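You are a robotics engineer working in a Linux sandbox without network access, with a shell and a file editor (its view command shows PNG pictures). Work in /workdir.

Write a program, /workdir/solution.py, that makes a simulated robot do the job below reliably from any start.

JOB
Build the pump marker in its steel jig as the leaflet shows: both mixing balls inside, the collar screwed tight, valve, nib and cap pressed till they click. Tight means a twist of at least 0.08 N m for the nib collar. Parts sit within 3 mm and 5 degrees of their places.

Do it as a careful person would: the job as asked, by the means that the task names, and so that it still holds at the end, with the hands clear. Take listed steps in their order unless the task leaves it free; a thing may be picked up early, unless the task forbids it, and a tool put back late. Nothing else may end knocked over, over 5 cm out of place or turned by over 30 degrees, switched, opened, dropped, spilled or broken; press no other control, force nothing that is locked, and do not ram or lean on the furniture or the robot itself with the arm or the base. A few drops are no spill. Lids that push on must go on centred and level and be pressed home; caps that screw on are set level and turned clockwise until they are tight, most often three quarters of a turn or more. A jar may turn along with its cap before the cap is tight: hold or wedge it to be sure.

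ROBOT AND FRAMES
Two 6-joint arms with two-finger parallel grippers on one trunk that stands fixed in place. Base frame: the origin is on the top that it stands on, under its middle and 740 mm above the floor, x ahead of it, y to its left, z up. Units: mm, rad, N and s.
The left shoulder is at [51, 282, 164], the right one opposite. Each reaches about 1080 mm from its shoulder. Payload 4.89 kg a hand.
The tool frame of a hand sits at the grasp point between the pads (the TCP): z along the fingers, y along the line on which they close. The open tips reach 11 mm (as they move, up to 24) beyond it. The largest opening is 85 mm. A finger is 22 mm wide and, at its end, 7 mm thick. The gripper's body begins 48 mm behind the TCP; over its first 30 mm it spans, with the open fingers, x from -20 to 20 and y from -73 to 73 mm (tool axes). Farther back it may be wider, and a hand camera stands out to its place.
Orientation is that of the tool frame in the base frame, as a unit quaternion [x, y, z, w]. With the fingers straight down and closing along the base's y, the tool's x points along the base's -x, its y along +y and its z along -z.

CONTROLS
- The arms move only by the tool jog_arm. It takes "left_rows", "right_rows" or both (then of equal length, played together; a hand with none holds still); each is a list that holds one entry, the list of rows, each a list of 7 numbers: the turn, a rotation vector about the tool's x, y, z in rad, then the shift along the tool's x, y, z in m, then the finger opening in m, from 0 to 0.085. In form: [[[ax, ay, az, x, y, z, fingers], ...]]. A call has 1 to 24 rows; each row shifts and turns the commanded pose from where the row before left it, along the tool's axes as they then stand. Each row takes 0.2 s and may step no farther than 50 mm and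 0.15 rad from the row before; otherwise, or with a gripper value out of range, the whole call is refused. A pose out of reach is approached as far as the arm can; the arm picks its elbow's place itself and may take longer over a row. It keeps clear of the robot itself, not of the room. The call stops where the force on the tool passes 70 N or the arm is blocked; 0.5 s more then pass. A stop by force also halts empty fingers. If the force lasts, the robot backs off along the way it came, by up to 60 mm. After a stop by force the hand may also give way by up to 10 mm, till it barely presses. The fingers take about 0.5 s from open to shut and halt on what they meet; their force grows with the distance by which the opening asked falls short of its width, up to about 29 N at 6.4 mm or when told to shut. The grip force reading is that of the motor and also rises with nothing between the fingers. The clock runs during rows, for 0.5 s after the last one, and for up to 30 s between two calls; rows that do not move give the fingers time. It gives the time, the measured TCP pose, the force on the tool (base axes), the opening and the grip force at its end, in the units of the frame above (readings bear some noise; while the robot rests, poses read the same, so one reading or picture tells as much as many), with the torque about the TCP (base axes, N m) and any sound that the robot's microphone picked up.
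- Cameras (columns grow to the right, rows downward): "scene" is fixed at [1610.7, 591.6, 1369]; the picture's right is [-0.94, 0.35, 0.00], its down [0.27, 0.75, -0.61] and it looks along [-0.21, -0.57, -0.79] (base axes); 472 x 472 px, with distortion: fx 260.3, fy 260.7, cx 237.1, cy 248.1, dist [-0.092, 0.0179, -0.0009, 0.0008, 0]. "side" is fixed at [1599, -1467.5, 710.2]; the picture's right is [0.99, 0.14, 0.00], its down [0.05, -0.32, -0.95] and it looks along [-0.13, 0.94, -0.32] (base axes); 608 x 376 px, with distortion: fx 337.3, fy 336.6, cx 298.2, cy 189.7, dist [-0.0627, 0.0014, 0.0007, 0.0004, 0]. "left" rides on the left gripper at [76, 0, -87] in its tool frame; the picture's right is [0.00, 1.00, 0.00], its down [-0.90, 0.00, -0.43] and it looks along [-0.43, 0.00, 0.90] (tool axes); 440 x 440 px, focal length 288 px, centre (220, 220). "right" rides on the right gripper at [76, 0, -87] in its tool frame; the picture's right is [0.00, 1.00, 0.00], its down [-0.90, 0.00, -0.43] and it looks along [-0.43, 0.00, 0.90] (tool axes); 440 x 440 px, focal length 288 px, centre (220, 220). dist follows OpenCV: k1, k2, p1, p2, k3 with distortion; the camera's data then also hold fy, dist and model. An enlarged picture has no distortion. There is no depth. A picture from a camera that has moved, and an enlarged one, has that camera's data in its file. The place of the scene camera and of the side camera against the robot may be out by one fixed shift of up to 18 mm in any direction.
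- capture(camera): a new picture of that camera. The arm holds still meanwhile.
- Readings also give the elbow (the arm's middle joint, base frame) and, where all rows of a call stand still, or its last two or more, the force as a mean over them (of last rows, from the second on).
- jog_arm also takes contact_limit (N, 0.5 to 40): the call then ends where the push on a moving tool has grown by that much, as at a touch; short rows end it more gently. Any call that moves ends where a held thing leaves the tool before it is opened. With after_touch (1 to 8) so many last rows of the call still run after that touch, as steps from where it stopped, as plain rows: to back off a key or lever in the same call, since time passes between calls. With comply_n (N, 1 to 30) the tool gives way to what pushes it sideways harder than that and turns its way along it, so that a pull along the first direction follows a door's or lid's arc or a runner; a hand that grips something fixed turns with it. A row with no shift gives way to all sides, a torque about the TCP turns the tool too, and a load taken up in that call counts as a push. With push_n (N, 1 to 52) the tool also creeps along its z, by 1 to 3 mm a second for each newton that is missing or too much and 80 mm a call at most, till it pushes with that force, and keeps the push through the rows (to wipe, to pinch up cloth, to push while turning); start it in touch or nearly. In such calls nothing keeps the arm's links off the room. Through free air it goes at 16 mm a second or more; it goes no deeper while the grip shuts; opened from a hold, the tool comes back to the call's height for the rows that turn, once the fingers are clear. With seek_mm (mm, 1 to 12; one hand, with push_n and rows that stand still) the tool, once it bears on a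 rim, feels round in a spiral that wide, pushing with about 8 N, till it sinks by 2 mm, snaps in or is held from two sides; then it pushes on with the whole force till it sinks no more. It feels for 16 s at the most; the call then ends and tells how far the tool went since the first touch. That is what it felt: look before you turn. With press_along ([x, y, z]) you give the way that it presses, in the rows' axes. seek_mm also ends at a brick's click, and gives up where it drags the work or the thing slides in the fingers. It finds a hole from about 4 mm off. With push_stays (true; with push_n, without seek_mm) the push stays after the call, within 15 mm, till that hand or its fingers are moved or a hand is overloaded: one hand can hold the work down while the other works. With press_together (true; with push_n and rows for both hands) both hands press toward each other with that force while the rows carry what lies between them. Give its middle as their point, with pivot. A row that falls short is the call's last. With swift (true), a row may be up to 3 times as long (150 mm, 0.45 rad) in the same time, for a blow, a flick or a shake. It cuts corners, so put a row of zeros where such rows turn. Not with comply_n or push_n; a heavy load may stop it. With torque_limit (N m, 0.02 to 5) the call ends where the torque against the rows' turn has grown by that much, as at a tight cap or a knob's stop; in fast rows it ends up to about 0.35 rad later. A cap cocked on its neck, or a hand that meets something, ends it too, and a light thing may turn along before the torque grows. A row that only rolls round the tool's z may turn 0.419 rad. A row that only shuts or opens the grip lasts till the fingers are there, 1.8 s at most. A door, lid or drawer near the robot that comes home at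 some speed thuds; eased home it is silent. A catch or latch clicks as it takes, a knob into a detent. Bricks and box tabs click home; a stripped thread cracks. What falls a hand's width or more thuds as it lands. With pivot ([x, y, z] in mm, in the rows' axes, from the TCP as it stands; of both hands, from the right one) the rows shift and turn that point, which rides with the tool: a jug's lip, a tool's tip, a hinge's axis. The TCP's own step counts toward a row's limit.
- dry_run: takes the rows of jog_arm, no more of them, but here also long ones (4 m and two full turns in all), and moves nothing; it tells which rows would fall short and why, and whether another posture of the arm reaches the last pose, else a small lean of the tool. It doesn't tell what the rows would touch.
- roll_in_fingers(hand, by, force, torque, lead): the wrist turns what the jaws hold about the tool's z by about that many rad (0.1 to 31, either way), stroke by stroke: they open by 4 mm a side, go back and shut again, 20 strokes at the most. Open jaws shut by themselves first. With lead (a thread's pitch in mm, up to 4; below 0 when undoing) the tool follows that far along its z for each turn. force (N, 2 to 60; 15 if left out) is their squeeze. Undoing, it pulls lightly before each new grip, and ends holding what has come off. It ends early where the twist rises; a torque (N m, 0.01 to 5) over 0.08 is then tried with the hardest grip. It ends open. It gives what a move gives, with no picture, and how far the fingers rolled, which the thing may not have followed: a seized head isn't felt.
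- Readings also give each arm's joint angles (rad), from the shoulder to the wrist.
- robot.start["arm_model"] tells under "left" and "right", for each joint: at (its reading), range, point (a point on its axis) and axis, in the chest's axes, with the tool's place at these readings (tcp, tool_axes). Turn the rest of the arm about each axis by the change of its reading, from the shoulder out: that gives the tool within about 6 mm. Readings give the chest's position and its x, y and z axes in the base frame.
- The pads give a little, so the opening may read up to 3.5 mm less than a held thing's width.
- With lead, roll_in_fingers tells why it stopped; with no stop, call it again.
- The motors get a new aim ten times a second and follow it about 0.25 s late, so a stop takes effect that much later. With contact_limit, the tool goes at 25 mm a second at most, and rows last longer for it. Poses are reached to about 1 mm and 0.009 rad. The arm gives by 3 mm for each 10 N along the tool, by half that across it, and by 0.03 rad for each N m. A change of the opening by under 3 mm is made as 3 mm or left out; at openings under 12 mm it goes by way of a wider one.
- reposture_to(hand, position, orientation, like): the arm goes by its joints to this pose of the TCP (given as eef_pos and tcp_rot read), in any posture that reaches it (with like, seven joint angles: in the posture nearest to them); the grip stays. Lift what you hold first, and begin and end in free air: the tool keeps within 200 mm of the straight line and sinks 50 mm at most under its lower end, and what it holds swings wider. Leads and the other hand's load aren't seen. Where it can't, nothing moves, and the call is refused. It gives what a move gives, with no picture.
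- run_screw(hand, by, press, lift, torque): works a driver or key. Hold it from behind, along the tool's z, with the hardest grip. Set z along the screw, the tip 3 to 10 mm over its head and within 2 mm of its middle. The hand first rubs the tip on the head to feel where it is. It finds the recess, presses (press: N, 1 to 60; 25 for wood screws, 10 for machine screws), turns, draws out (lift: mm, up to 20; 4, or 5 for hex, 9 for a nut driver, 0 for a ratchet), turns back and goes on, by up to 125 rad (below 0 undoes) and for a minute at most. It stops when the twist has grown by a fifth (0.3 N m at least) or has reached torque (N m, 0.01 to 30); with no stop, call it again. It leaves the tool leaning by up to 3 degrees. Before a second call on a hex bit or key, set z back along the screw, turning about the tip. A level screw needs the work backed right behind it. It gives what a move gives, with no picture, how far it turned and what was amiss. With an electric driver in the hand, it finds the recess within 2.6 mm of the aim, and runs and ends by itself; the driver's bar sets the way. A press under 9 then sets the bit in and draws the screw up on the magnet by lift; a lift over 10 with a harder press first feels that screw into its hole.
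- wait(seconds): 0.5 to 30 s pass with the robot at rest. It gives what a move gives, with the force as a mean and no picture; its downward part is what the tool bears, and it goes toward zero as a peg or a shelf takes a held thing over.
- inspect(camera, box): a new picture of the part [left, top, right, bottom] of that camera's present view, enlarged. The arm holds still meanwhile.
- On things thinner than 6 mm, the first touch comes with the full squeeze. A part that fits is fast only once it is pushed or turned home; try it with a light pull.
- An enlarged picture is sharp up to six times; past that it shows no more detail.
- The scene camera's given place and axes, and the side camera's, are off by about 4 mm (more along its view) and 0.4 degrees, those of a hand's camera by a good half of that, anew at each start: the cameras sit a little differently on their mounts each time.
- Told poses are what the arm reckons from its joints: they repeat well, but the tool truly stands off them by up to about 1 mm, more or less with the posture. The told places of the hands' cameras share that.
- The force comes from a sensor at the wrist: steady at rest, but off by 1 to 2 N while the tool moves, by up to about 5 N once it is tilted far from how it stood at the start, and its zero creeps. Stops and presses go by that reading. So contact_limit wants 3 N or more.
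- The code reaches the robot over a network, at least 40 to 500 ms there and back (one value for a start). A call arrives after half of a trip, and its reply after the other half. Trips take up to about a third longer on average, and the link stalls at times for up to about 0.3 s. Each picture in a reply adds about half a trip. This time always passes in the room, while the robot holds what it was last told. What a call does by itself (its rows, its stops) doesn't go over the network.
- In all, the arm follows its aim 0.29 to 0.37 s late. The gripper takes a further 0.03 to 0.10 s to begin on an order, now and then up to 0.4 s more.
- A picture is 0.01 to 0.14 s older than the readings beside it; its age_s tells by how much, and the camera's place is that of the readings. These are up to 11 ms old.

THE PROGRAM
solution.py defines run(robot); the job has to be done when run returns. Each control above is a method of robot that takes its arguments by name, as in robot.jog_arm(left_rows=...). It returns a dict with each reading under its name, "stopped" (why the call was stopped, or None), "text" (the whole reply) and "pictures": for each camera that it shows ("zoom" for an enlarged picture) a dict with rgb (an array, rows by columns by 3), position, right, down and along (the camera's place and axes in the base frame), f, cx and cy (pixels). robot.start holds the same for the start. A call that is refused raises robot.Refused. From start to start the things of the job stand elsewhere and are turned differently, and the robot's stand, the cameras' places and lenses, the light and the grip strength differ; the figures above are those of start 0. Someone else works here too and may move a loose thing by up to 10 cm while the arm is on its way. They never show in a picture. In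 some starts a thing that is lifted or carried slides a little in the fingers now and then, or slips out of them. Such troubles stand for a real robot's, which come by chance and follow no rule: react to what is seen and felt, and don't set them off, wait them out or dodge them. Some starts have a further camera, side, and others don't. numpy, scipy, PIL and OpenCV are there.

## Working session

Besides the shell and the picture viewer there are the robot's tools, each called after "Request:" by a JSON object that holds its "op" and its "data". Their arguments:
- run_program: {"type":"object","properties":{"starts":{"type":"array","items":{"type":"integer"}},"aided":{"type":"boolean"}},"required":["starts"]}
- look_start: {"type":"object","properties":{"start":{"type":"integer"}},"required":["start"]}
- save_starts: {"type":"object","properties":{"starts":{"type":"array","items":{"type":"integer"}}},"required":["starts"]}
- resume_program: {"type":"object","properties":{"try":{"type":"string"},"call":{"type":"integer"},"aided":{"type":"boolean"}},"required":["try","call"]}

Start 0 reads:
time: 0.0
left_eef_pos: [499.0, 255.9, 283.5]
left_tcp_rot: [0.0, 1.0, 0.0, -0.001]
left_contact_force: [0.0, -0.1, -0.1]
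left_ft_torque: [0.02, 0.0, 0.01]
left_grip_width: 85.2
left_grasp_force: 0.1
left_joint angles: [0.068, -0.089, 0.0, 1.817, 1.726, 1.571, 0.068]
left_elbow: [22.0, 415.9, 586.8]
right_eef_pos: [611.3, -209.9, 319.7]
right_tcp_rot: [0.0, 1.0, 0.0, 0.0]
right_contact_force: [0.0, -0.3, 0.0]
right_ft_torque: [0.04, 0.0, -0.01]
right_grip_width: 85.2
right_grasp_force: 0.0
right_joint angles: [0.134, 0.197, 0.0, 1.422, 1.618, 1.571, 0.134]
right_elbow: [140.9, -401.9, 581.0]
chest position: [0.0, 0.1, 163.8]
chest axes: [[1.0, 0.0, 0.0], [0.0, 1.0, 0.0], [0.0, 0.0, 1.0]]
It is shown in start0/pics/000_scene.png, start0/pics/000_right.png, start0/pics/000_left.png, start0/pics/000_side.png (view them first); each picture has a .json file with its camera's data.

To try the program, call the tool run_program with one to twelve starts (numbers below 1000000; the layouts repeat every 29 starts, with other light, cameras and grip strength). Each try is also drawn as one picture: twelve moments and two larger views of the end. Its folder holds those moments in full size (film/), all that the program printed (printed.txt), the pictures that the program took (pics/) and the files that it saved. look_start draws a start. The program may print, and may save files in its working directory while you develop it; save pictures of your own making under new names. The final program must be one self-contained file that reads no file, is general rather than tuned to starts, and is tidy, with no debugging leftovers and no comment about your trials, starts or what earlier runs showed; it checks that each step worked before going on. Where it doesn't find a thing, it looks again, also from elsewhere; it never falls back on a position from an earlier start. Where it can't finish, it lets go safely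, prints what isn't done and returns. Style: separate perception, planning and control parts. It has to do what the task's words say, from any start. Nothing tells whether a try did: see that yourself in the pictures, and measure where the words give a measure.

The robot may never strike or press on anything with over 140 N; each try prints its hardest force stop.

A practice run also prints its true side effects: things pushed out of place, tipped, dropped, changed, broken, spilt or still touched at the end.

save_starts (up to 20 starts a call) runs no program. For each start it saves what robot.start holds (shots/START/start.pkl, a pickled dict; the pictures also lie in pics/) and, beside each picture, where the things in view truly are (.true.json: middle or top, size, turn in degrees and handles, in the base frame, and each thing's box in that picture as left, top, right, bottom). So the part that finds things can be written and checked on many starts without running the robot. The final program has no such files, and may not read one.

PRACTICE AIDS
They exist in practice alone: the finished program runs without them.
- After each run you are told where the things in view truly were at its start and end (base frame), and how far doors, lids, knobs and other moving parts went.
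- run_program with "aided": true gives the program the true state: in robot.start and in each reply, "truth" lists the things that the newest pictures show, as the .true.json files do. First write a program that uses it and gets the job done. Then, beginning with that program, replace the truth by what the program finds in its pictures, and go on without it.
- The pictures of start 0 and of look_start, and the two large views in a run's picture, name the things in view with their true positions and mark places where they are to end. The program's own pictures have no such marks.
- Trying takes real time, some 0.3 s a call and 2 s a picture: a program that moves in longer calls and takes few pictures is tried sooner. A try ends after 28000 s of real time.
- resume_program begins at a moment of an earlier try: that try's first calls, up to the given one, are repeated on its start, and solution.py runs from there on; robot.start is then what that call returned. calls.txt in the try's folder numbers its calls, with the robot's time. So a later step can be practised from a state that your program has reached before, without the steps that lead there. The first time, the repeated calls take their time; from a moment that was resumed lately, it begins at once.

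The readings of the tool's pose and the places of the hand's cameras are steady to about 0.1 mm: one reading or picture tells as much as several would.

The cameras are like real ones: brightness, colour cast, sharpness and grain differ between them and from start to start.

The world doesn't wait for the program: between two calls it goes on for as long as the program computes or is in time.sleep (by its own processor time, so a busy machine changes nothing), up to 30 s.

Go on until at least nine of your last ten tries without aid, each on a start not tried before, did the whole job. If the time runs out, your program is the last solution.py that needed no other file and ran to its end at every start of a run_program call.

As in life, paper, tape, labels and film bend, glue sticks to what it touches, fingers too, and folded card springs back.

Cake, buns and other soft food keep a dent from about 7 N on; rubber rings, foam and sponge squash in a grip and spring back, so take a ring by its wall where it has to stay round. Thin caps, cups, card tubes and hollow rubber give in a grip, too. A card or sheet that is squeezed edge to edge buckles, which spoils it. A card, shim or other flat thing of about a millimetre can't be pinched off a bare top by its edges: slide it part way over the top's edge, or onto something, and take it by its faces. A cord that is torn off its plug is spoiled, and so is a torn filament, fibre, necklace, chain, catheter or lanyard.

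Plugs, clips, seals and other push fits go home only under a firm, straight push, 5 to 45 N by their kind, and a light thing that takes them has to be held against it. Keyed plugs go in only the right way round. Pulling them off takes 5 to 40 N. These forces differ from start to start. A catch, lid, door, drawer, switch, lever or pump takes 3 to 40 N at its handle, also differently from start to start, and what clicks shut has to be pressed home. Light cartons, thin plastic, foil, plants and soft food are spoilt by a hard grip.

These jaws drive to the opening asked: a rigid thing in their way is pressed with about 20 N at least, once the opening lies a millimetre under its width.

```bash
cd /workdir; ls -laR . | head -60; nproc; free -g; python3 -c "import numpy, scipy, cv2, PIL; print(numpy.__version__, scipy.__version__, cv2.__version__, PIL.__version__)"; python3 --version
```

```text
.:
total 16
drwxr-xr-x  4 agent agent 4096 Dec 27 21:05 .
drwxr-xr-x 22 root  root  4096 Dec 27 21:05 ..
drwxr-xr-x  2 agent agent 4096 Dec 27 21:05 pics
drwxr-xr-x  3 agent agent 4096 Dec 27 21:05 start0

./pics:
total 8
drwxr-xr-x 2 agent agent 4096 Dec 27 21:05 .
drwxr-xr-x 4 agent agent 4096 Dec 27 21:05 ..

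./start0:
total 12
drwxr-xr-x 3 agent agent 4096 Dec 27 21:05 .
drwxr-xr-x 4 agent agent 4096 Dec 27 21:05 ..
drwxr-xr-x 2 agent agent 4096 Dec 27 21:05 pics

./start0/pics:
total 1228
drwxr-xr-x 2 agent agent   4096 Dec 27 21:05 .
drwxr-xr-x 3 agent agent   4096 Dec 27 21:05 ..
-rw-r--r-- 1 agent agent    189 Jan  1  1970 000_left.json
-rw-r--r-- 1 agent agent 285640 Jan  1  1970 000_left.png
-rw-r--r-- 1 agent agent    193 Jan  1  1970 000_right.json
-rw-r--r-- 1 agent agent 205648 Jan  1  1970 000_right.png
-rw-r--r-- 1 agent agent    275 Jan  1  1970 000_scene.json
-rw-r--r-- 1 agent agent 384734 Jan  1  1970 000_scene.png
-rw-r--r-- 1 agent agent    273 Jan  1  1970 000_side.json
-rw-r--r-- 1 agent agent 349209 Jan  1  1970 000_side.png
2
               total        used        free      shared  buff/cache   available
Mem:               3           0           3           0           0           3
Swap:              0           0           0
2.3.5 1.16.1 4.12.0 12.3.0
Python 3.13.15
```

View /workdir/start0/pics/000_scene.png

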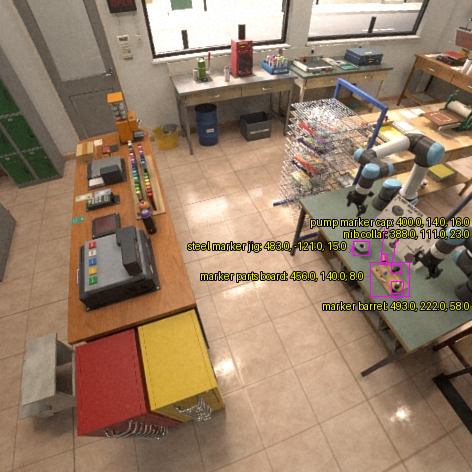

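View /workdir/start0/pics/000_right.png

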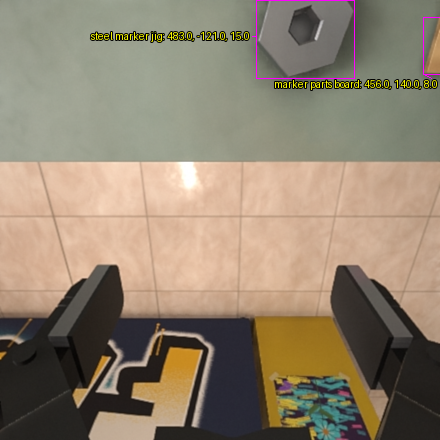

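View /workdir/start0/pics/000_left.png

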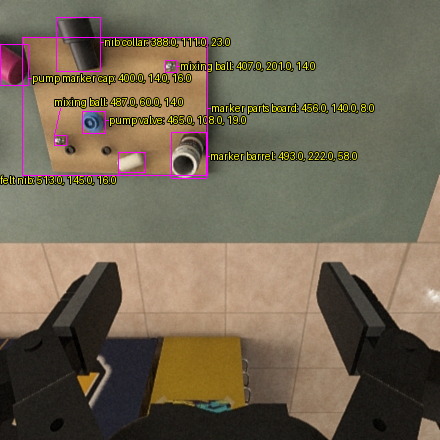

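View /workdir/start0/pics/000_side.png

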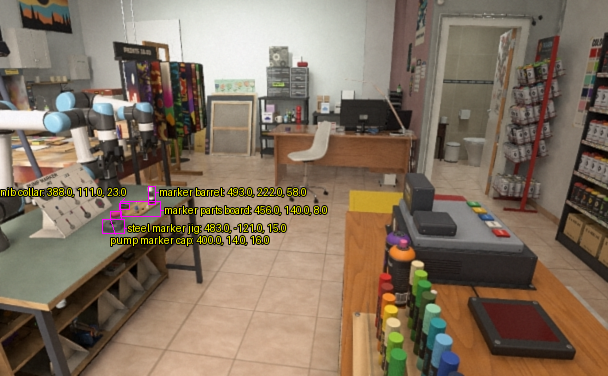

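Request:
{"op": "save_starts", "data": {"starts": [0,1,2,3,4,5,6,7,8,9,10,11,12,13,14,15,16,17,18,19]}}

```text
shots/0: start.pkl, pics/000_scene.true.json, pics/000_right.true.json, pics/000_left.true.json, pics/000_side.true.json
shots/1: start.pkl, pics/000_scene.true.json, pics/000_right.true.json, pics/000_left.true.json, pics/000_side.true.json
shots/2: start.pkl, pics/000_scene.true.json, pics/000_right.true.json, pics/000_left.true.json, pics/000_side.true.json
shots/3: start.pkl, pics/000_scene.true.json, pics/000_right.true.json, pics/000_left.true.json, pics/000_side.true.json
shots/4: start.pkl, pics/000_scene.true.json, pics/000_right.true.json, pics/000_left.true.json, pics/000_side.true.json
shots/5: start.pkl, pics/000_scene.true.json, pics/000_right.true.json, pics/000_left.true.json, pics/000_side.true.json
shots/6: start.pkl, pics/000_scene.true.json, pics/000_right.true.json, pics/000_left.true.json, pics/000_side.true.json
shots/7: start.pkl, pics/000_scene.true.json, pics/000_right.true.json, pics/000_left.true.json, pics/000_side.true.json
shots/8: start.pkl, pics/000_scene.true.json, pics/000_right.true.json, pics/000_left.true.json, pics/000_side.true.json
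shots/9: start.pkl, pics/000_scene.true.json, pics/000_right.true.json, pics/000_left.true.json, pics/000_side.true.json
shots/10: start.pkl, pics/000_scene.true.json, pics/000_right.true.json, pics/000_left.true.json, pics/000_side.true.json
shots/11: start.pkl, pics/000_scene.true.json, pics/000_right.true.json, pics/000_left.true.json, pics/000_side.true.json
shots/12: start.pkl, pics/000_scene.true.json, pics/000_right.true.json, pics/000_left.true.json, pics/000_side.true.json
shots/13: start.pkl, pics/000_scene.true.json, pics/000_right.true.json, pics/000_left.true.json, pics/000_side.true.json
shots/14: start.pkl, pics/000_scene.true.json, pics/000_right.true.json, pics/000_left.true.json, pics/000_side.true.json
shots/15: start.pkl, pics/000_scene.true.json, pics/000_right.true.json, pics/000_left.true.json, pics/000_side.true.json
shots/16: start.pkl, pics/000_scene.true.json, pics/000_right.true.json, pics/000_left.true.json, pics/000_side.true.json
shots/17: start.pkl, pics/000_scene.true.json, pics/000_right.true.json, pics/000_left.true.json, pics/000_side.true.json
shots/18: start.pkl, pics/000_scene.true.json, pics/000_right.true.json, pics/000_left.true.json, pics/000_side.true.json
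shots/19: start.pkl, pics/000_scene.true.json, pics/000_right.true.json, pics/000_left.true.json, pics/000_side.true.json
```

```bash
cd /workdir; cat start0/pics/*.json; ls -R shots | head -40
```

```text
{"position": [422.5, 256.1, 370.6], "right": [0.0008, 1.0, 0.0006], "down": [0.9033, -0.001, 0.429], "along": [0.429, 0.0002, -0.9033], "f": 287.8, "cx": 220.0, "cy": 220.0, "age_s": 0.099}{"position": [535.6, -209.9, 405.8], "right": [0.0003, 1.0, 0.0009], "down": [0.9029, -0.0006, 0.4298], "along": [0.4298, 0.0006, -0.9029], "f": 287.8, "cx": 220.0, "cy": 220.0, "age_s": 0.103}{"position": [1610.7, 591.6, 1369.0], "right": [-0.9385, 0.3452, 0.0], "down": [0.2743, 0.7456, -0.6073], "along": [-0.2097, -0.5699, -0.7945], "f": 260.3, "cx": 237.1, "cy": 248.1, "fy": 260.7, "dist": [-0.092, 0.0179, -0.0009, 0.0008, 0], "model": "radial", "age_s": 0.089}{"position": [1599.0, -1467.5, 710.2], "right": [0.9899, 0.142, 0.0], "down": [0.0454, -0.3164, -0.9476], "along": [-0.1345, 0.938, -0.3196], "f": 337.3, "cx": 298.2, "cy": 189.7, "fy": 336.6, "dist": [-0.0627, 0.0014, 0.0007, 0.0004, 0], "model": "radial", "age_s": 0.112}shots:
0
1
10
11
12
13
14
15
16
17
18
19
2
3
4
5
6
7
8
9

shots/0:
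pics
start.pkl

shots/0/pics:
000_left.json
000_left.png
000_left.true.json
000_right.json
000_right.png
000_right.true.json
000_scene.json
000_scene.png
000_scene.true.json
000_side.json
000_side.png
000_side.true.json
```

Request:
{"op": "save_starts", "data": {"starts": [20,21,22,23,24,25,26,27,28]}}

```text
shots/20: start.pkl, pics/000_scene.true.json, pics/000_right.true.json, pics/000_left.true.json, pics/000_side.true.json
shots/21: start.pkl, pics/000_scene.true.json, pics/000_right.true.json, pics/000_left.true.json, pics/000_side.true.json
shots/22: start.pkl, pics/000_scene.true.json, pics/000_right.true.json, pics/000_left.true.json, pics/000_side.true.json
shots/23: start.pkl, pics/000_scene.true.json, pics/000_right.true.json, pics/000_left.true.json, pics/000_side.true.json
shots/24: start.pkl, pics/000_scene.true.json, pics/000_right.true.json, pics/000_left.true.json, pics/000_side.true.json
shots/25: start.pkl, pics/000_scene.true.json, pics/000_right.true.json, pics/000_left.true.json, pics/000_side.true.json
shots/26: start.pkl, pics/000_scene.true.json, pics/000_right.true.json, pics/000_left.true.json, pics/000_side.true.json
shots/27: start.pkl, pics/000_scene.true.json, pics/000_right.true.json, pics/000_left.true.json, pics/000_side.true.json
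shots/28: start.pkl, pics/000_scene.true.json, pics/000_right.true.json, pics/000_left.true.json, pics/000_side.true.json
```

```bash
cd /workdir; for f in shots/0/pics/*.true.json; do echo $f; cat $f; echo; done; python3 -c "
import pickle
s=pickle.load(open('shots/0/start.pkl','rb'))
for k,v in s.items():
    if k=='pictures':
        for c,p in v.items(): print(c,{a:(b.shape if a=='rgb' else b) for a,b in p.items()})
    else: print(k,':',v)
"
```

```text
shots/0/pics/000_left.true.json
{"time_s": 0.0, "things": [{"name": "steel marker jig", "centre": [483.0, -121.0, 15.0], "size": [90.0, 104.0, 30.0], "yaw": -45.0, "tilt": 0, "foot_top_z": [0.0, 30.0]}, {"name": "marker barrel", "centre": [493.0, 222.0, 58.0], "size": [29.0, 33.0, 99.0], "yaw": 8.0, "tilt": 0, "foot_top_z": [8.0, 107.0], "box": [171, 132, 206, 178]}, {"name": "mixing ball", "centre": [407.0, 201.0, 14.0], "size": [12.0, 12.0, 12.0], "yaw": -125.0, "tilt": 0, "foot_top_z": [8.0, 20.0], "box": [165, 60, 176, 72]}, {"name": "mixing ball", "centre": [487.0, 60.0, 14.0], "size": [12.0, 12.0, 12.0], "yaw": -26.0, "tilt": 0, "foot_top_z": [8.0, 20.0], "box": [54, 135, 66, 145]}, {"name": "pump valve", "centre": [465.0, 108.0, 19.0], "size": [24.0, 24.0, 22.0], "yaw": 4.0, "tilt": 0, "foot_top_z": [8.0, 31.0], "box": [82, 111, 105, 133]}, {"name": "nib collar", "centre": [388.0, 111.0, 23.0], "size": [32.0, 32.0, 45.0], "yaw": -36.0, "tilt": 100, "foot_top_z": [1.0, 45.0], "box": [56, 17, 100, 71]}, {"name": "felt nib", "centre": [513.0, 145.0, 16.0], "size": [16.0, 16.0, 32.0], "yaw": 20.0, "tilt": 90, "foot_top_z": [6.0, 25.0], "box": [118, 152, 145, 172]}, {"name": "pump marker cap", "centre": [400.0, 14.0, 16.0], "size": [31.0, 31.0, 48.0], "yaw": -35.0, "tilt": 90, "foot_top_z": [-6.0, 37.0], "box": [0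, 44, 28, 85]}, {"name": "marker parts board", "centre": [456.0, 140.0, 8.0], "size": [200.0, 150.0, 15.0], "yaw": 89.0, "tilt": 0, "foot_top_z": [0.0, 15.0], "box": [22, 37, 207, 175]}]}
shots/0/pics/000_right.true.json
{"time_s": 0.0, "things": [{"name": "steel marker jig", "centre": [483.0, -121.0, 15.0], "size": [90.0, 104.0, 30.0], "yaw": -45.0, "tilt": 0, "foot_top_z": [0.0, 30.0], "box": [256, 0, 354, 78]}, {"name": "marker barrel", "centre": [493.0, 222.0, 58.0], "size": [29.0, 33.0, 99.0], "yaw": 8.0, "tilt": 0, "foot_top_z": [8.0, 107.0]}, {"name": "mixing ball", "centre": [407.0, 201.0, 14.0], "size": [12.0, 12.0, 12.0], "yaw": -125.0, "tilt": 0, "foot_top_z": [8.0, 20.0]}, {"name": "mixing ball", "centre": [487.0, 60.0, 14.0], "size": [12.0, 12.0, 12.0], "yaw": -26.0, "tilt": 0, "foot_top_z": [8.0, 20.0]}, {"name": "pump valve", "centre": [465.0, 108.0, 19.0], "size": [24.0, 24.0, 22.0], "yaw": 4.0, "tilt": 0, "foot_top_z": [8.0, 31.0]}, {"name": "nib collar", "centre": [388.0, 111.0, 23.0], "size": [32.0, 32.0, 45.0], "yaw": -36.0, "tilt": 100, "foot_top_z": [1.0, 45.0]}, {"name": "felt nib", "centre": [513.0, 145.0, 16.0], "size": [16.0, 16.0, 32.0], "yaw": 20.0, "tilt": 90, "foot_top_z": [6.0, 25.0]}, {"name": "pump marker cap", "centre": [400.0, 14.0, 16.0], "size": [31.0, 31.0, 48.0], "yaw": -35.0, "tilt": 90, "foot_top_z": [-6.0, 37.0]}, {"name": "marker parts board", "centre": [456.0, 140.0, 8.0], "size": [200.0, 150.0, 15.0], "yaw": 89.0, "tilt": 0, "foot_top_z": [0.0, 15.0], "box": [423, 17, 440, 74]}]}
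shots/0/pics/000_scene.true.json
{"time_s": 0.0, "things": [{"name": "steel marker jig", "centre": [483.0, -121.0, 15.0], "size": [90.0, 104.0, 30.0], "yaw": -45.0, "tilt": 0, "foot_top_z": [0.0, 30.0], "box": [353, 241, 369, 255]}, {"name": "marker barrel", "centre": [493.0, 222.0, 58.0], "size": [29.0, 33.0, 99.0], "yaw": 8.0, "tilt": 0, "foot_top_z": [8.0, 107.0], "box": [391, 281, 403, 293]}, {"name": "mixing ball", "centre": [407.0, 201.0, 14.0], "size": [12.0, 12.0, 12.0], "yaw": -125.0, "tilt": 0, "foot_top_z": [8.0, 20.0]}, {"name": "mixing ball", "centre": [487.0, 60.0, 14.0], "size": [12.0, 12.0, 12.0], "yaw": -26.0, "tilt": 0, "foot_top_z": [8.0, 20.0]}, {"name": "pump valve", "centre": [465.0, 108.0, 19.0], "size": [24.0, 24.0, 22.0], "yaw": 4.0, "tilt": 0, "foot_top_z": [8.0, 31.0]}, {"name": "nib collar", "centre": [388.0, 111.0, 23.0], "size": [32.0, 32.0, 45.0], "yaw": -36.0, "tilt": 100, "foot_top_z": [1.0, 45.0], "box": [391, 265, 401, 273]}, {"name": "felt nib", "centre": [513.0, 145.0, 16.0], "size": [16.0, 16.0, 32.0], "yaw": 20.0, "tilt": 90, "foot_top_z": [6.0, 25.0]}, {"name": "pump marker cap", "centre": [400.0, 14.0, 16.0], "size": [31.0, 31.0, 48.0], "yaw": -35.0, "tilt": 90, "foot_top_z": [-6.0, 37.0], "box": [381, 254, 387, 264]}, {"name": "marker parts board", "centre": [456.0, 140.0, 8.0], "size": [200.0, 150.0, 15.0], "yaw": 89.0, "tilt": 0, "foot_top_z": [0.0, 15.0], "box": [370, 262, 409, 296]}]}
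shots/0/pics/000_side.true.json
{"time_s": 0.0, "things": [{"name": "steel marker jig", "centre": [483.0, -121.0, 15.0], "size": [90.0, 104.0, 30.0], "yaw": -45.0, "tilt": 0, "foot_top_z": [0.0, 30.0], "box": [102, 219, 124, 233]}, {"name": "marker barrel", "centre": [493.0, 222.0, 58.0], "size": [29.0, 33.0, 99.0], "yaw": 8.0, "tilt": 0, "foot_top_z": [8.0, 107.0], "box": [148, 186, 155, 204]}, {"name": "mixing ball", "centre": [407.0, 201.0, 14.0], "size": [12.0, 12.0, 12.0], "yaw": -125.0, "tilt": 0, "foot_top_z": [8.0, 20.0]}, {"name": "mixing ball", "centre": [487.0, 60.0, 14.0], "size": [12.0, 12.0, 12.0], "yaw": -26.0, "tilt": 0, "foot_top_z": [8.0, 20.0]}, {"name": "pump valve", "centre": [465.0, 108.0, 19.0], "size": [24.0, 24.0, 22.0], "yaw": 4.0, "tilt": 0, "foot_top_z": [8.0, 31.0]}, {"name": "nib collar", "centre": [388.0, 111.0, 23.0], "size": [32.0, 32.0, 45.0], "yaw": -36.0, "tilt": 100, "foot_top_z": [1.0, 45.0], "box": [119, 203, 129, 209]}, {"name": "felt nib", "centre": [513.0, 145.0, 16.0], "size": [16.0, 16.0, 32.0], "yaw": 20.0, "tilt": 90, "foot_top_z": [6.0, 25.0]}, {"name": "pump marker cap", "centre": [400.0, 14.0, 16.0], "size": [31.0, 31.0, 48.0], "yaw": -35.0, "tilt": 90, "foot_top_z": [-6.0, 37.0], "box": [110, 211, 121, 219]}, {"name": "marker parts board", "centre": [456.0, 140.0, 8.0], "size": [200.0, 150.0, 15.0], "yaw": 89.0, "tilt": 0, "foot_top_z": [0.0, 15.0], "box": [120, 201, 160, 216]}]}
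stopped : None
text : time: 0.0
left_eef_pos: [499.0, 255.9, 283.5]
left_tcp_rot: [0.0, 1.0, 0.0, -0.001]
left_contact_force: [0.0, -0.1, -0.1]
left_ft_torque: [0.02, 0.0, 0.01]
left_grip_width: 85.2
left_grasp_force: 0.1
left_joint angles: [0.068, -0.089, 0.0, 1.817, 1.726, 1.571, 0.068]
left_elbow: [22.0, 415.9, 586.8]
right_eef_pos: [611.3, -209.9, 319.7]
right_tcp_rot: [0.0, 1.0, 0.0, 0.0]
right_contact_force: [0.0, -0.3, 0.0]
right_ft_torque: [0.04, 0.0, -0.01]
right_grip_width: 85.2
right_grasp_force: 0.0
right_joint angles: [0.134, 0.197, 0.0, 1.422, 1.618, 1.571, 0.134]
right_elbow: [140.9, -401.9, 581.0]
chest position: [0.0, 0.1, 163.8]
chest axes: [[1.0, 0.0, 0.0], [0.0, 1.0, 0.0], [0.0, 0.0, 1.0]]
time : 0.0
left_eef_pos : [499.0, 255.9, 283.5]
left_tcp_rot : [0.0, 1.0, 0.0, -0.001]
left_contact_force : [0.0, -0.1, -0.1]
left_ft_torque : [0.02, 0.0, 0.01]
left_grip_width : 85.2
left_grasp_force : 0.1
left_joint angles : [0.068, -0.089, 0.0, 1.817, 1.726, 1.571, 0.068]
left_elbow : [22.0, 415.9, 586.8]
right_eef_pos : [611.3, -209.9, 319.7]
right_tcp_rot : [0.0, 1.0, 0.0, 0.0]
right_contact_force : [0.0, -0.3, 0.0]
right_ft_torque : [0.04, 0.0, -0.01]
right_grip_width : 85.2
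right_grasp_force : 0.0
right_joint angles : [0.134, 0.197, 0.0, 1.422, 1.618, 1.571, 0.134]
right_elbow : [140.9, -401.9, 581.0]
chest position : [0.0, 0.1, 163.8]
chest axes : [[1.0, 0.0, 0.0], [0.0, 1.0, 0.0], [0.0, 0.0, 1.0]]
scene {'position': array([1610.7,  591.6, 1369. ]), 'right': array([-0.9385,  0.3452,  0.    ]), 'down': array([ 0.2743,  0.7456, -0.6073]), 'along': array([-0.2097, -0.5699, -0.7945]), 'f': 260.3, 'cx': 237.1, 'cy': 248.1, 'fy': 260.7, 'dist': array([-0.092 ,  0.0179, -0.0009,  0.0008,  0.    ]), 'model': 'radial', 'age_s': 0.089, 'rgb': (472, 472, 3)}
right {'position': array([ 535.6, -209.9,  405.8]), 'right': array([3.e-04, 1.e+00, 9.e-04]), 'down': array([ 9.029e-01, -6.000e-04,  4.298e-01]), 'along': array([ 4.298e-01,  6.000e-04, -9.029e-01]), 'f': 287.8, 'cx': 220.0, 'cy': 220.0, 'age_s': 0.103, 'rgb': (440, 440, 3)}
left {'position': array([422.5, 256.1, 370.6]), 'right': array([8.e-04, 1.e+00, 6.e-04]), 'down': array([ 0.9033, -0.001 ,  0.429 ]), 'along': array([ 4.290e-01,  2.000e-04, -9.033e-01]), 'f': 287.8, 'cx': 220.0, 'cy': 220.0, 'age_s': 0.099, 'rgb': (440, 440, 3)}
side {'position': array([ 1599. , -1467.5,   710.2]), 'right': array([0.9899, 0.142 , 0.    ]), 'down': array([ 0.0454, -0.3164, -0.9476]), 'along': array([-0.1345,  0.938 , -0.3196]), 'f': 337.3, 'cx': 298.2, 'cy': 189.7, 'fy': 336.6, 'dist': array([-0.0627,  0.0014,  0.0007,  0.0004,  0.    ]), 'model': 'radial', 'age_s': 0.112, 'rgb': (376, 608, 3)}
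arm_model : {'left': {'at': [0.06789, -0.08866, 0.00017, 1.81671, 1.72648, 1.57027, 0.06754], 'range': [[-2.96706, 2.96706], [-1.65806, 1.95477], [0.0, 0.0], [0.03491, 2.86234], [-1.15192, 4.76475], [-2.96706, 2.96706], [-3.05433, 3.05433]], 'point': [[60.0, 420.0, 0.0], [50.6, 282.3, 0.0], [50.6, 282.3, 0.0], [22.0, 415.6, 423.4], [408.2, 389.3, 362.0], [399.6, 262.6, 362.0], [499.2, 255.7, 261.8]], 'axis': [[0.0, 0.0, -1.0], [0.0679, 0.9977, 0.0], [0.0, 0.0, 0.0], [0.0679, 0.9977, 0.0], [-0.0679, -0.9977, 0.0], [0.9977, -0.0679, -0.0015], [0.0016, 0.0004, 1.0]], 'slides': [False, False, False, False, False, False, False], 'tcp': [499.0, 255.7, 119.8], 'tool_axes': [[-1.0, 0.0003, 0.0016], [0.0003, 1.0, -0.0004], [-0.0016, -0.0004, -1.0]]}, 'right': {'at': [0.13526, 0.19705, 0.0, 1.42175, 1.61827, 1.57097, 0.13526], 'range': [[-2.96706, 2.96706], [-1.65806, 1.95477], [0.0, 0.0], [0.03491, 2.86234], [-1.15192, 4.76475], [-2.96706, 2.96706], [-3.05433, 3.05433]], 'point': [[60.0, -420.0, 0.0], [41.4, -283.3, 0.0], [41.4, -283.3, 0.0], [141.5, -401.9, 416.8], [529.4, -349.1, 398.0], [512.3, -223.2, 398.0], [611.4, -209.8, 298.0]], 'axis': [[0.0, 0.0, 1.0], [-0.1348, 0.9909, 0.0], [0.0, 0.0, 0.0], [-0.1348, 0.9909, 0.0], [0.1348, -0.9909, 0.0], [-0.9909, -0.1348, 0.0004], [-0.0004, -0.0002, -1.0]], 'slides': [False, False, False, False, False, False, False], 'tcp': [611.3, -209.8, 155.9], 'tool_axes': [[-1.0, 0.0, 0.0004], [0.0, 1.0, -0.0002], [-0.0004, -0.0002, -1.0]]}}
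```

```bash
cd /workdir; python3 -c "
import json,pickle
for i in range(29):
    t=json.load(open(f'shots/{i}/pics/000_left.true.json'))['things']
    s=pickle.load(open(f'shots/{i}/start.pkl','rb'))
    print('---',i, list(s['pictures']), s['left_eef_pos'], s['right_eef_pos'], s['left_tcp_rot'], s['right_tcp_rot'],s['chest position'], s['pictures']['left']['f'], s['pictures']['left']['rgb'].shape)
    for x in t: print('   ',x['name'].ljust(20),x['centre'],x['size'],x['yaw'],x['tilt'],x['foot_top_z'], {k:v for k,v in x.items() if k not in ('name','centre','size','yaw','tilt','foot_top_z','box')} or '')
"
```

```text
--- 0 ['scene', 'right', 'left', 'side'] [499.0, 255.9, 283.5] [611.3, -209.9, 319.7] [0.0, 1.0, 0.0, -0.001] [0.0, 1.0, 0.0, 0.0] [0.0, 0.1, 163.8] 287.8 (440, 440, 3)
    steel marker jig     [483.0, -121.0, 15.0] [90.0, 104.0, 30.0] -45.0 0 [0.0, 30.0] 
    marker barrel        [493.0, 222.0, 58.0] [29.0, 33.0, 99.0] 8.0 0 [8.0, 107.0] 
    mixing ball          [407.0, 201.0, 14.0] [12.0, 12.0, 12.0] -125.0 0 [8.0, 20.0] 
    mixing ball          [487.0, 60.0, 14.0] [12.0, 12.0, 12.0] -26.0 0 [8.0, 20.0] 
    pump valve           [465.0, 108.0, 19.0] [24.0, 24.0, 22.0] 4.0 0 [8.0, 31.0] 
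    nib collar           [388.0, 111.0, 23.0] [32.0, 32.0, 45.0] -36.0 100 [1.0, 45.0] 
    felt nib             [513.0, 145.0, 16.0] [16.0, 16.0, 32.0] 20.0 90 [6.0, 25.0] 
    pump marker cap      [400.0, 14.0, 16.0] [31.0, 31.0, 48.0] -35.0 90 [-6.0, 37.0] 
    marker parts board   [456.0, 140.0, 8.0] [200.0, 150.0, 15.0] 89.0 0 [0.0, 15.0] 
--- 1 ['scene', 'right', 'left', 'side'] [483.1, 430.6, 289.5] [554.8, -80.7, 348.1] [0.0, 1.0, -0.001, 0.0] [0.0, 1.0, 0.0, 0.0] [0.1, 0.2, 163.8] 287.8 (440, 440, 3)
    steel marker jig     [446.0, 65.0, 15.0] [90.0, 104.0, 30.0] 8.0 0 [0.0, 30.0] 
    marker barrel        [442.0, 331.0, 58.0] [29.0, 33.0, 99.0] 141.0 0 [8.0, 107.0] 
    mixing ball          [522.0, 192.0, 6.0] [12.0, 12.0, 12.0] 72.0 0 [0.0, 12.0] 
    mixing ball          [528.0, 161.0, 6.0] [12.0, 12.0, 12.0] -1.0 0 [0.0, 12.0] 
    pump valve           [472.0, 156.0, 19.0] [24.0, 24.0, 22.0] 15.0 0 [8.0, 31.0] 
    nib collar           [389.0, 220.0, 23.0] [32.0, 32.0, 45.0] -54.0 100 [4.0, 43.0] 
    felt nib             [543.0, 332.0, 8.0] [16.0, 16.0, 32.0] 14.0 90 [-3.0, 19.0] 
    pump marker cap      [378.0, 306.0, 24.0] [31.0, 31.0, 48.0] -71.0 90 [8.0, 39.0] 
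    marker parts board   [440.0, 235.0, 8.0] [200.0, 150.0, 15.0] 90.0 0 [0.0, 15.0] 
--- 2 ['scene', 'right', 'left', 'side'] [517.9, 216.5, 350.6] [546.1, -127.9, 330.7] [0.0, 1.0, 0.0, 0.0] [0.0, 1.0, 0.0, 0.0] [-0.1, 0.0, 164.0] 287.8 (440, 440, 3)
    steel marker jig     [397.0, -116.0, 15.0] [90.0, 104.0, 30.0] -52.0 0 [0.0, 30.0] 
    marker barrel        [337.0, 64.0, 31.0] [29.0, 33.0, 99.0] 85.0 69 [-7.0, 70.0] 
    mixing ball          [448.0, 136.0, 14.0] [12.0, 12.0, 12.0] -11.0 1 [8.0, 20.0] 
    mixing ball          [432.0, 95.0, 14.0] [12.0, 12.0, 12.0] 162.0 1 [8.0, 20.0] 
    nib collar           [490.0, 155.0, 23.0] [32.0, 32.0, 45.0] 167.0 100 [2.0, 45.0] 
    felt nib             [506.0, 61.0, 16.0] [16.0, 16.0, 32.0] 142.0 90 [6.0, 25.0] 
    pump marker cap      [439.0, 223.0, 23.0] [31.0, 31.0, 48.0] -164.0 91 [4.0, 43.0] 
    marker parts board   [448.0, 141.0, 8.0] [200.0, 150.0, 15.0] 97.0 0 [0.0, 15.0] 
    pump marker leaflet  [203.0, -80.0, 133.0] [420.0, 193.0, 265.0] 88.0 0 [0.0, 265.0] 
--- 3 ['scene', 'right', 'left', 'side'] [444.6, 470.2, 335.6] [474.3, 13.7, 288.1] [-0.001, 1.0, 0.0, 0.001] [0.0, 1.0, 0.0, 0.0] [0.1, 0.1, 164.1] 287.8 (440, 440, 3)
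    steel marker jig     [477.0, 4.0, 15.0] [90.0, 104.0, 30.0] 100.0 0 [0.0, 30.0] 
    marker barrel        [441.0, 274.0, 58.0] [29.0, 33.0, 99.0] -100.0 0 [8.0, 107.0] 
    mixing ball          [515.0, 323.0, 14.0] [12.0, 12.0, 12.0] -99.0 0 [8.0, 20.0] 
    mixing ball          [357.0, 207.0, 6.0] [12.0, 12.0, 12.0] -134.0 0 [0.0, 12.0] 
    pump valve           [370.0, 150.0, 19.0] [24.0, 24.0, 22.0] 176.0 0 [8.0, 31.0] 
    nib collar           [455.0, 159.0, 23.0] [32.0, 32.0, 45.0] -83.0 100 [2.0, 45.0] 
    felt nib             [394.0, 349.0, 11.0] [16.0, 16.0, 32.0] 105.0 110 [-2.0, 24.0] 
    pump marker cap      [511.0, 402.0, 16.0] [31.0, 31.0, 48.0] -146.0 90 [-5.0, 36.0] 
    pump marker leaflet  [209.0, -56.0, 133.0] [420.0, 193.0, 265.0] 99.0 0 [0.0, 265.0] 
    marker parts board   [440.0, 235.0, 8.0] [200.0, 150.0, 15.0] 90.0 0 [0.0, 15.0] Traceback (most recent call last):
  File "<string>", line 7, in <module>
    for x in t: print('   ',x['name'].ljust(20),x['centre'],x['size'],x['yaw'],x['tilt'],x['foot_top_z'], {k:v for k,v in x.items() if k not in ('name','centre','size','yaw','tilt','foot_top_z','box')} or '')
                                                            ~^^^^^^^^
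KeyError: 'size'
```

```bash
cd /workdir; cat > show_truth.py <<'E'
import json,pickle,glob,sys
for i in range(29):
    s=pickle.load(open(f'shots/{i}/start.pkl','rb'))
    seen={}
    print('---',i, list(s['pictures']), s['left_eef_pos'], s['right_eef_pos'])
    for f in sorted(glob.glob(f'shots/{i}/pics/*.true.json')):
        for x in json.load(open(f))['things']:
            key=(x['name'],str(x.get('centre')))
            if key in seen: continue
            seen[key]=x
    for x in seen.values():
        if 'size' not in x: print('   ',x); continue
        print('   ',x['name'].ljust(20),[int(v) for v in x['centre']],int(x['yaw']),x['tilt'], '' if any(k in x['name'] for k in ['marker','mixing','pump','nib']) else x['size'],{k:v for k,v in x.items() if k not in ('name','centre','size','yaw','tilt','foot_top_z','box')} or '')
E
python3 show_truth.py
```

```text
--- 0 ['scene', 'right', 'left', 'side'] [499.0, 255.9, 283.5] [611.3, -209.9, 319.7]
    steel marker jig     [483, -121, 15] -45 0  
    marker barrel        [493, 222, 58] 8 0  
    mixing ball          [407, 201, 14] -125 0  
    mixing ball          [487, 60, 14] -26 0  
    pump valve           [465, 108, 19] 4 0  
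    nib collar           [388, 111, 23] -36 100  
    felt nib             [513, 145, 16] 20 90  
    pump marker cap      [400, 14, 16] -35 90  
    marker parts board   [456, 140, 8] 89 0  
--- 1 ['scene', 'right', 'left', 'side'] [483.1, 430.6, 289.5] [554.8, -80.7, 348.1]
    steel marker jig     [446, 65, 15] 8 0  
    marker barrel        [442, 331, 58] 141 0  
    mixing ball          [522, 192, 6] 72 0  
    mixing ball          [528, 161, 6] -1 0  
    pump valve           [472, 156, 19] 15 0  
    nib collar           [389, 220, 23] -54 100  
    felt nib             [543, 332, 8] 14 90  
    pump marker cap      [378, 306, 24] -71 90  
    marker parts board   [440, 235, 8] 90 0  
--- 2 ['scene', 'right', 'left', 'side'] [517.9, 216.5, 350.6] [546.1, -127.9, 330.7]
    steel marker jig     [397, -116, 15] -52 0  
    marker barrel        [337, 64, 31] 85 69  
    mixing ball          [448, 136, 14] -11 1  
    mixing ball          [432, 95, 14] 162 1  
    nib collar           [490, 155, 23] 167 100  
    felt nib             [506, 61, 16] 142 90  
    pump marker cap      [439, 223, 23] -164 91  
    marker parts board   [448, 141, 8] 97 0  
    pump marker leaflet  [203, -80, 133] 88 0  
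--- 3 ['scene', 'right', 'left', 'side'] [444.6, 470.2, 335.6] [474.3, 13.7, 288.1]
    steel marker jig     [477, 4, 15] 100 0  
    marker barrel        [441, 274, 58] -100 0  
    mixing ball          [515, 323, 14] -99 0  
    mixing ball          [357, 207, 6] -134 0  
    pump valve           [370, 150, 19] 176 0  
    nib collar           [455, 159, 23] -83 100  
    felt nib             [394, 349, 11] 105 110  
    pump marker cap      [511, 402, 16] -146 90  
    pump marker leaflet  [209, -56, 133] 99 0  
    marker parts board   [440, 235, 8] 90 0  
    {'name': 'first print browser page', 'centre': [187.0, 742.0, 553.0], 'handles': [[315.0, 618.0, 550.0]], 'moves': 'turns', 'axis': [0.0, 0.0, 1.0], 'pivot': [52.0, 873.0, 560.0], 'now': -44.0, 'shut_open': [-55.0, 55.0]}
--- 4 ['scene', 'right', 'left', 'side'] [473.6, 300.8, 334.0] [532.1, -177.1, 315.0]
    steel marker jig     [423, -56, 15] 91 0  
    marker barrel        [358, 10, 14] -103 90  
    mixing ball          [428, 180, 14] 12 0  
    mixing ball          [565, 86, 14] 130 0  
    pump valve           [598, 141, 12] -27 118  
    nib collar           [354, 109, 15] -16 100  
    felt nib             [487, 102, 16] -71 90  
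    pump marker cap      [475, 222, 23] -26 91  
    marker parts board   [490, 135, 8] 90 0  
    pump marker leaflet  [241, -26, 133] 91 0  
--- 5 ['scene', 'right', 'left', 'side'] [496.4, 260.7, 325.5] [551.5, -102.3, 283.1]
    steel marker jig     [522, -71, 15] -168 0  
    marker barrel        [395, -12, 14] 164 90  
    mixing ball          [473, 167, 14] -17 0  
    mixing ball          [527, 152, 14] 75 0  
    pump valve           [403, 122, 11] -80 0  
    nib collar           [547, 200, 23] -114 100  
    felt nib             [412, 249, 8] -30 90  
    pump marker cap      [461, 241, 22] 95 109  
    marker parts board   [490, 135, 8] 90 0  
    pump marker leaflet  [261, -40, 133] 89 0  
--- 6 ['scene', 'right', 'left', 'side'] [617.3, 379.5, 315.0] [538.8, -156.0, 325.0]
    steel marker jig     [535, -46, 15] -95 0  
    marker barrel        [487, 64, 58] -82 0  
    mixing ball          [481, 235, 14] -139 0  
    mixing ball          [526, 244, 14] 31 0  
    pump valve           [513, 163, 19] -171 0  
    nib collar           [461, 129, 23] 3 99  
    felt nib             [436, 273, 8] -94 90  
    pump marker cap      [315, 240, 16] 155 90  
    pump marker leaflet  [253, -122, 133] 85 0  
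    marker parts board   [525, 150, 8] 107 0  
--- 7 ['scene', 'right', 'left', 'side'] [445.6, 342.2, 293.5] [555.3, -79.8, 301.0]
    steel marker jig     [547, -68, 15] 104 0  
    marker barrel        [488, 129, 58] -166 0  
    mixing ball          [403, 151, 6] 2 0  
    mixing ball          [550, 206, 14] -54 0  
    pump valve           [509, 197, 19] -36 0  
    nib collar           [395, 246, 18] 143 108  
    felt nib             [577, 279, 12] -18 72  
    pump marker cap      [510, 258, 24] -171 90  
    marker parts board   [490, 185, 8] 90 0  
    pump marker leaflet  [248, -108, 133] 77 0  
--- 8 ['scene', 'right', 'left', 'side'] [669.4, 357.5, 252.8] [554.4, -83.5, 249.5]
    steel marker jig     [489, -88, 15] 68 0  
    marker barrel        [332, 323, 14] 7 90  
    mixing ball          [461, 103, 14] -107 0  
    pump valve           [533, 393, 11] -36 0  
    nib collar           [392, 50, 23] 28 100  
    pump marker cap      [410, 115, 24] 127 90  
    marker parts board   [440, 135, 8] 90 0  
    pump marker leaflet  [206, -43, 133] 86 0  
--- 9 ['scene', 'right', 'left', 'side'] [612.7, 334.7, 336.5] [553.8, -88.3, 278.2]
    steel marker jig     [423, -92, 15] -100 0  
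    marker barrel        [517, 168, 58] -77 0  
    mixing ball          [522, 98, 14] -45 0  
    pump valve           [604, 209, 11] 93 180  
    nib collar           [574, 67, 19] -23 83  
    felt nib             [504, 221, 16] -112 90  
    pump marker cap      [332, 253, 16] -11 90  
    marker parts board   [491, 137, 8] 91 0  
    pump marker leaflet  [239, -102, 133] 88 0  
--- 10 ['scene', 'right', 'left', 'side'] [534.9, 337.0, 260.8] [545.1, -133.1, 352.5]
    steel marker jig     [507, -55, 15] 117 0  
    marker barrel        [618, 152, 14] 84 90  
    mixing ball          [454, 120, 14] -28 0  
    mixing ball          [482, 193, 14] 11 0  
    pump valve           [402, 289, 11] -88 0  
    nib collar           [387, 162, 15] -179 99  
    felt nib             [545, 260, 16] 8 90  
    pump marker cap      [372, 253, 16] 117 90  
    marker parts board   [483, 173, 8] 92 0  
    pump marker leaflet  [258, -42, 133] 85 0  
--- 11 ['scene', 'right', 'left', 'side'] [533.0, 288.9, 338.2] [615.9, -235.0, 291.3]
    steel marker jig     [529, -88, 15] 48 0  
    marker barrel        [495, 87, 58] 147 0  
    mixing ball          [546, 195, 14] -72 0  
    mixing ball          [420, 224, 14] 67 0  
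    pump valve           [402, 59, 11] 108 0  
    nib collar           [493, 209, 23] 165 100  
    felt nib             [543, 266, 8] 134 90  
    pump marker cap      [399, 137, 20] -117 102  
    marker parts board   [490, 135, 8] 90 0  
    pump marker leaflet  [248, -82, 133] 87 0  
--- 12 ['scene', 'right', 'left', 'side'] [634.3, 322.2, 304.6] [534.1, -170.8, 352.8]
    steel marker jig     [394, -78, 15] 56 0  
    marker barrel        [394, 65, 58] 86 0  
    mixing ball          [515, 192, 14] -119 0  
    pump valve           [507, 85, 19] -72 0  
    nib collar           [508, 313, 15] 13 100  
    felt nib             [385, 264, 8] -68 90  
    pump marker cap      [348, 218, 20] 102 79  
    marker parts board   [439, 127, 8] 86 0  
    pump marker leaflet  [204, -112, 133] 91 0  
--- 13 ['scene', 'right', 'left', 'side'] [488.5, 275.7, 292.3] [529.9, -183.5, 276.1]
    steel marker jig     [484, -75, 15] -10 0  
    marker barrel        [329, 116, 14] -138 90  
    mixing ball          [468, 57, 14] -57 3  
    mixing ball          [433, 160, 14] -76 2  
    pump valve           [513, 184, 19] -8 0  
    nib collar           [423, 188, 23] -128 100  
    felt nib             [523, 235, 8] 146 90  
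    pump marker cap      [366, 222, 15] 167 90  
    marker parts board   [454, 128, 8] 82 0  
    pump marker leaflet  [192, -67, 133] 91 0  
--- 14 ['scene', 'right', 'left', 'side'] [563.2, 274.0, 305.3] [535.7, -166.8, 344.3]
    steel marker jig     [458, -47, 15] -78 0  
    marker barrel        [454, 168, 58] -22 0  
    mixing ball          [471, 121, 14] -4 0  
    pump valve           [450, 65, 19] -107 0  
    nib collar           [398, 156, 23] 127 100  
    felt nib             [504, 184, 16] 35 90  
    pump marker cap      [393, 248, 20] 26 102  
    marker parts board   [440, 135, 8] 90 0  
    pump marker leaflet  [191, -78, 133] 86 0  
--- 15 ['scene', 'right', 'left', 'side'] [635.7, 353.1, 251.8] [544.3, -138.3, 315.2]
    steel marker jig     [477, -107, 15] 65 0  
    marker barrel        [481, 240, 58] -102 0  
    pump valve           [544, 102, 11] -100 74  
    nib collar           [398, 53, 23] -76 100  
    pump marker cap      [468, 66, 23] 98 90  
    marker parts board   [436, 147, 8] 100 0  
    pump marker leaflet  [189, -85, 133] 93 0  
--- 16 ['scene', 'right', 'left', 'side'] [456.6, 326.4, 331.1] [524.3, -199.9, 257.1]
    steel marker jig     [510, -99, 15] -25 0  
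    marker barrel        [486, 55, 58] -171 0  
    mixing ball          [575, 155, 14] 43 0  
    mixing ball          [536, 127, 14] -158 0  
    pump valve           [616, 181, 19] -147 0  
    nib collar           [621, 241, 18] 41 107  
    felt nib             [570, 218, 16] -104 90  
    pump marker cap      [487, 210, 23] -97 89  
    pump marker leaflet  [304, -25, 133] 88 0  
    marker parts board   [546, 122, 8] 88 0  
    {'name': 'first print browser page', 'centre': [287.0, 642.0, 553.0], 'handles': [[415.0, 518.0, 550.0]], 'moves': 'turns', 'axis': [0.0, 0.0, 1.0], 'pivot': [152.0, 773.0, 560.0], 'now': -44.0, 'shut_open': [-55.0, 55.0]}
--- 17 ['scene', 'right', 'left', 'side'] [497.0, 261.2, 275.0] [543.0, -139.4, 353.5]
    steel marker jig     [391, -99, 15] -129 0  
    marker barrel        [528, 90, 58] 162 0  
    mixing ball          [453, 156, 14] -159 0  
    mixing ball          [477, 128, 14] 125 0  
    pump valve           [382, 153, 19] -62 0  
    nib collar           [478, 75, 23] 66 100  
    felt nib             [377, 230, 16] 25 90  
    pump marker cap      [425, 206, 24] 71 90  
    marker parts board   [451, 141, 8] 98 0  
    pump marker leaflet  [193, -79, 133] 93 0  
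--- 18 ['scene', 'right', 'left', 'side'] [645.5, 295.4, 261.8] [545.9, -130.8, 276.9]
    steel marker jig     [566, -129, 15] -24 0  
    marker barrel        [551, 308, 14] 1 90  
    mixing ball          [546, 167, 14] 36 0  
    mixing ball          [622, 76, 6] 124 0  
    pump valve           [451, 42, 11] 127 0  
    nib collar           [560, 47, 23] -90 104  
    pump marker cap      [416, 164, 16] -163 90  
    marker parts board   [540, 135, 8] 90 0  
    pump marker leaflet  [291, -35, 133] 87 0  
--- 19 ['scene', 'right', 'left', 'side'] [438.1, 350.4, 256.5] [558.4, -48.4, 322.7]
    steel marker jig     [430, -45, 15] 76 0  
    marker barrel        [427, 89, 58] -138 0  
    mixing ball          [577, 233, 6] -9 0  
    mixing ball          [523, 125, 14] -170 0  
    pump valve           [490, 130, 19] 92 0  
    nib collar           [334, 294, 15] -6 100  
    felt nib             [493, 318, 8] -84 90  
    pump marker cap      [555, 120, 24] -178 90  
    marker parts board   [490, 185, 8] 90 0  
    pump marker leaflet  [252, -27, 133] 90 0  
--- 20 ['scene', 'right', 'left', 'side'] [455.4, 327.8, 353.7] [548.1, -119.3, 336.4]
    steel marker jig     [383, -110, 15] 65 0  
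    marker barrel        [441, 72, 58] -116 0  
    mixing ball          [378, 249, 6] -167 0  
    mixing ball          [506, 193, 14] 85 0  
    pump valve           [461, 171, 19] -82 0  
    nib collar           [393, 199, 23] -30 100  
    felt nib             [345, 161, 8] -35 90  
    pump marker cap      [359, 54, 20] 134 78  
    marker parts board   [451, 128, 8] 89 0  
    pump marker leaflet  [193, -54, 133] 92 0  
--- 21 ['scene', 'right', 'left', 'side'] [625.1, 323.6, 329.9] [544.1, -136.6, 277.7]
    steel marker jig     [534, -42, 15] 165 0  
    marker barrel        [562, 63, 58] -104 0  
    mixing ball          [621, 178, 6] 156 0  
    pump valve           [542, 121, 19] 67 0  
    nib collar           [547, 209, 23] -132 100  
    felt nib             [459, 75, 14] -180 62  
    pump marker cap      [496, 229, 24] 5 90  
    pump marker leaflet  [305, -11, 133] 88 0  
    marker parts board   [540, 135, 8] 90 0  
--- 22 ['scene', 'right', 'left', 'side'] [420.7, 369.6, 291.2] [552.2, -99.9, 326.2]
    steel marker jig     [475, 27, 15] -89 0  
    marker barrel        [342, 36, 14] 63 90  
    mixing ball          [524, 211, 6] -119 0  
    mixing ball          [371, 255, 14] -79 0  
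    pump valve           [369, 216, 19] -99 0  
    nib collar           [447, 172, 23] -66 100  
    felt nib             [403, 262, 16] -176 90  
    pump marker cap      [536, 295, 16] 31 90  
    marker parts board   [440, 185, 8] 90 0  
    pump marker leaflet  [193, -32, 133] 86 0  
--- 23 ['scene', 'right', 'left', 'side'] [427.9, 362.6, 346.7] [557.4, -62.6, 293.7]
    steel marker jig     [395, -19, 15] 86 0  
    marker barrel        [443, 252, 58] -11 0  
    mixing ball          [515, 370, 6] 26 94  
    mixing ball          [601, 175, 6] -93 97  
    pump valve           [355, 142, 11] -91 0  
    nib collar           [460, 182, 23] -93 100  
    felt nib             [483, 295, 13] 77 70  
    pump marker cap      [367, 260, 24] 172 90  
    marker parts board   [440, 185, 8] 90 0  
    pump marker leaflet  [215, 7, 133] 89 0  
--- 24 ['scene', 'right', 'left', 'side'] [300.3, 367.2, 303.1] [559.8, -36.2, 262.2]
    steel marker jig     [443, 1, 15] -152 0  
    marker barrel        [371, 171, 58] 1 0  
    mixing ball          [351, 274, 6] -138 0  
    mixing ball          [526, 318, 6] 172 0  
    pump valve           [428, 348, 11] 4 0  
    nib collar           [491, 196, 23] 88 99  
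    felt nib             [527, 265, 8] -91 90  
    pump marker cap      [404, 289, 24] 16 90  
    marker parts board   [440, 235, 8] 90 0  
    pump marker leaflet  [194, 41, 133] 88 0  
--- 25 ['scene', 'right', 'left', 'side'] [614.2, 264.1, 302.1] [550.3, -222.9, 301.9]
    steel marker jig     [484, -115, 15] -151 0  
    marker barrel        [473, -16, 14] -3 90  
    mixing ball          [577, 247, 6] 84 0  
    mixing ball          [617, 242, 6] -109 0  
    pump valve           [594, 86, 19] -161 0  
    nib collar           [531, 73, 23] -153 100  
    felt nib             [547, 157, 16] -27 90  
    pump marker cap      [513, 228, 23] -45 91  
    marker parts board   [540, 135, 8] 90 0  
    pump marker leaflet  [297, -24, 133] 90 0  
--- 26 ['scene', 'right', 'left', 'side'] [524.1, 320.4, 275.7] [539.7, -152.7, 261.1]
    steel marker jig     [518, -62, 15] 76 0  
    marker barrel        [467, 196, 58] 76 0  
    mixing ball          [489, 102, 14] -14 0  
    mixing ball          [492, 272, 14] -149 0  
    pump valve           [404, 193, 11] 12 0  
    nib collar           [575, 131, 19] -5 83  
    felt nib             [548, 196, 16] 121 90  
    pump marker cap      [427, 147, 24] -43 90  
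    marker parts board   [490, 185, 8] 90 0  
    pump marker leaflet  [241, 5, 133] 88 0  
--- 27 ['scene', 'right', 'left', 'side'] [554.1, 291.3, 330.9] [543.6, -138.8, 330.1]
    steel marker jig     [495, -71, 15] -133 0  
    marker barrel        [510, 198, 58] 22 0  
    mixing ball          [406, 96, 6] 85 125  
    mixing ball          [606, 216, 6] 128 0  
    pump valve           [598, 136, 19] 89 0  
    nib collar           [451, 173, 21] -177 117  
    felt nib             [563, 311, 8] 47 90  
    pump marker cap      [455, 335, 16] -83 90  
    marker parts board   [528, 165, 8] 96 0  
    pump marker leaflet  [305, -16, 133] 91 0  
--- 28 ['scene', 'right', 'left', 'side'] [484.0, 359.2, 304.7] [552.2, -98.8, 311.5]
    steel marker jig     [384, -82, 15] -155 0  
    marker barrel        [323, 77, 34] -73 65  
    mixing ball          [506, 285, 14] -19 1  
    pump valve           [455, 103, 19] 58 0  
    nib collar           [401, 201, 23] -137 100  
    felt nib             [455, 142, 16] -125 90  
    pump marker cap      [400, 250, 32] 90 0  
    marker parts board   [440, 185, 8] 90 0  
    pump marker leaflet  [198, -2, 133] 89 0  
```

```bash
cd /workdir; mkdir -p v; python3 -c "
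import pickle,numpy as np
from PIL import Image
for name,rng in (('a',range(0,12)),('b',range(12,24))):
    ims=[pickle.load(open(f'shots/{i}/start.pkl','rb'))['pictures']['left']['rgb'][:300] for i in rng]
    rows=[np.hstack(ims[k:k+4]) for k in range(0,12,4)]
    Image.fromarray(np.vstack(rows)).save(f'v/m_{name}.png')
"
```

```text
(no output)
```

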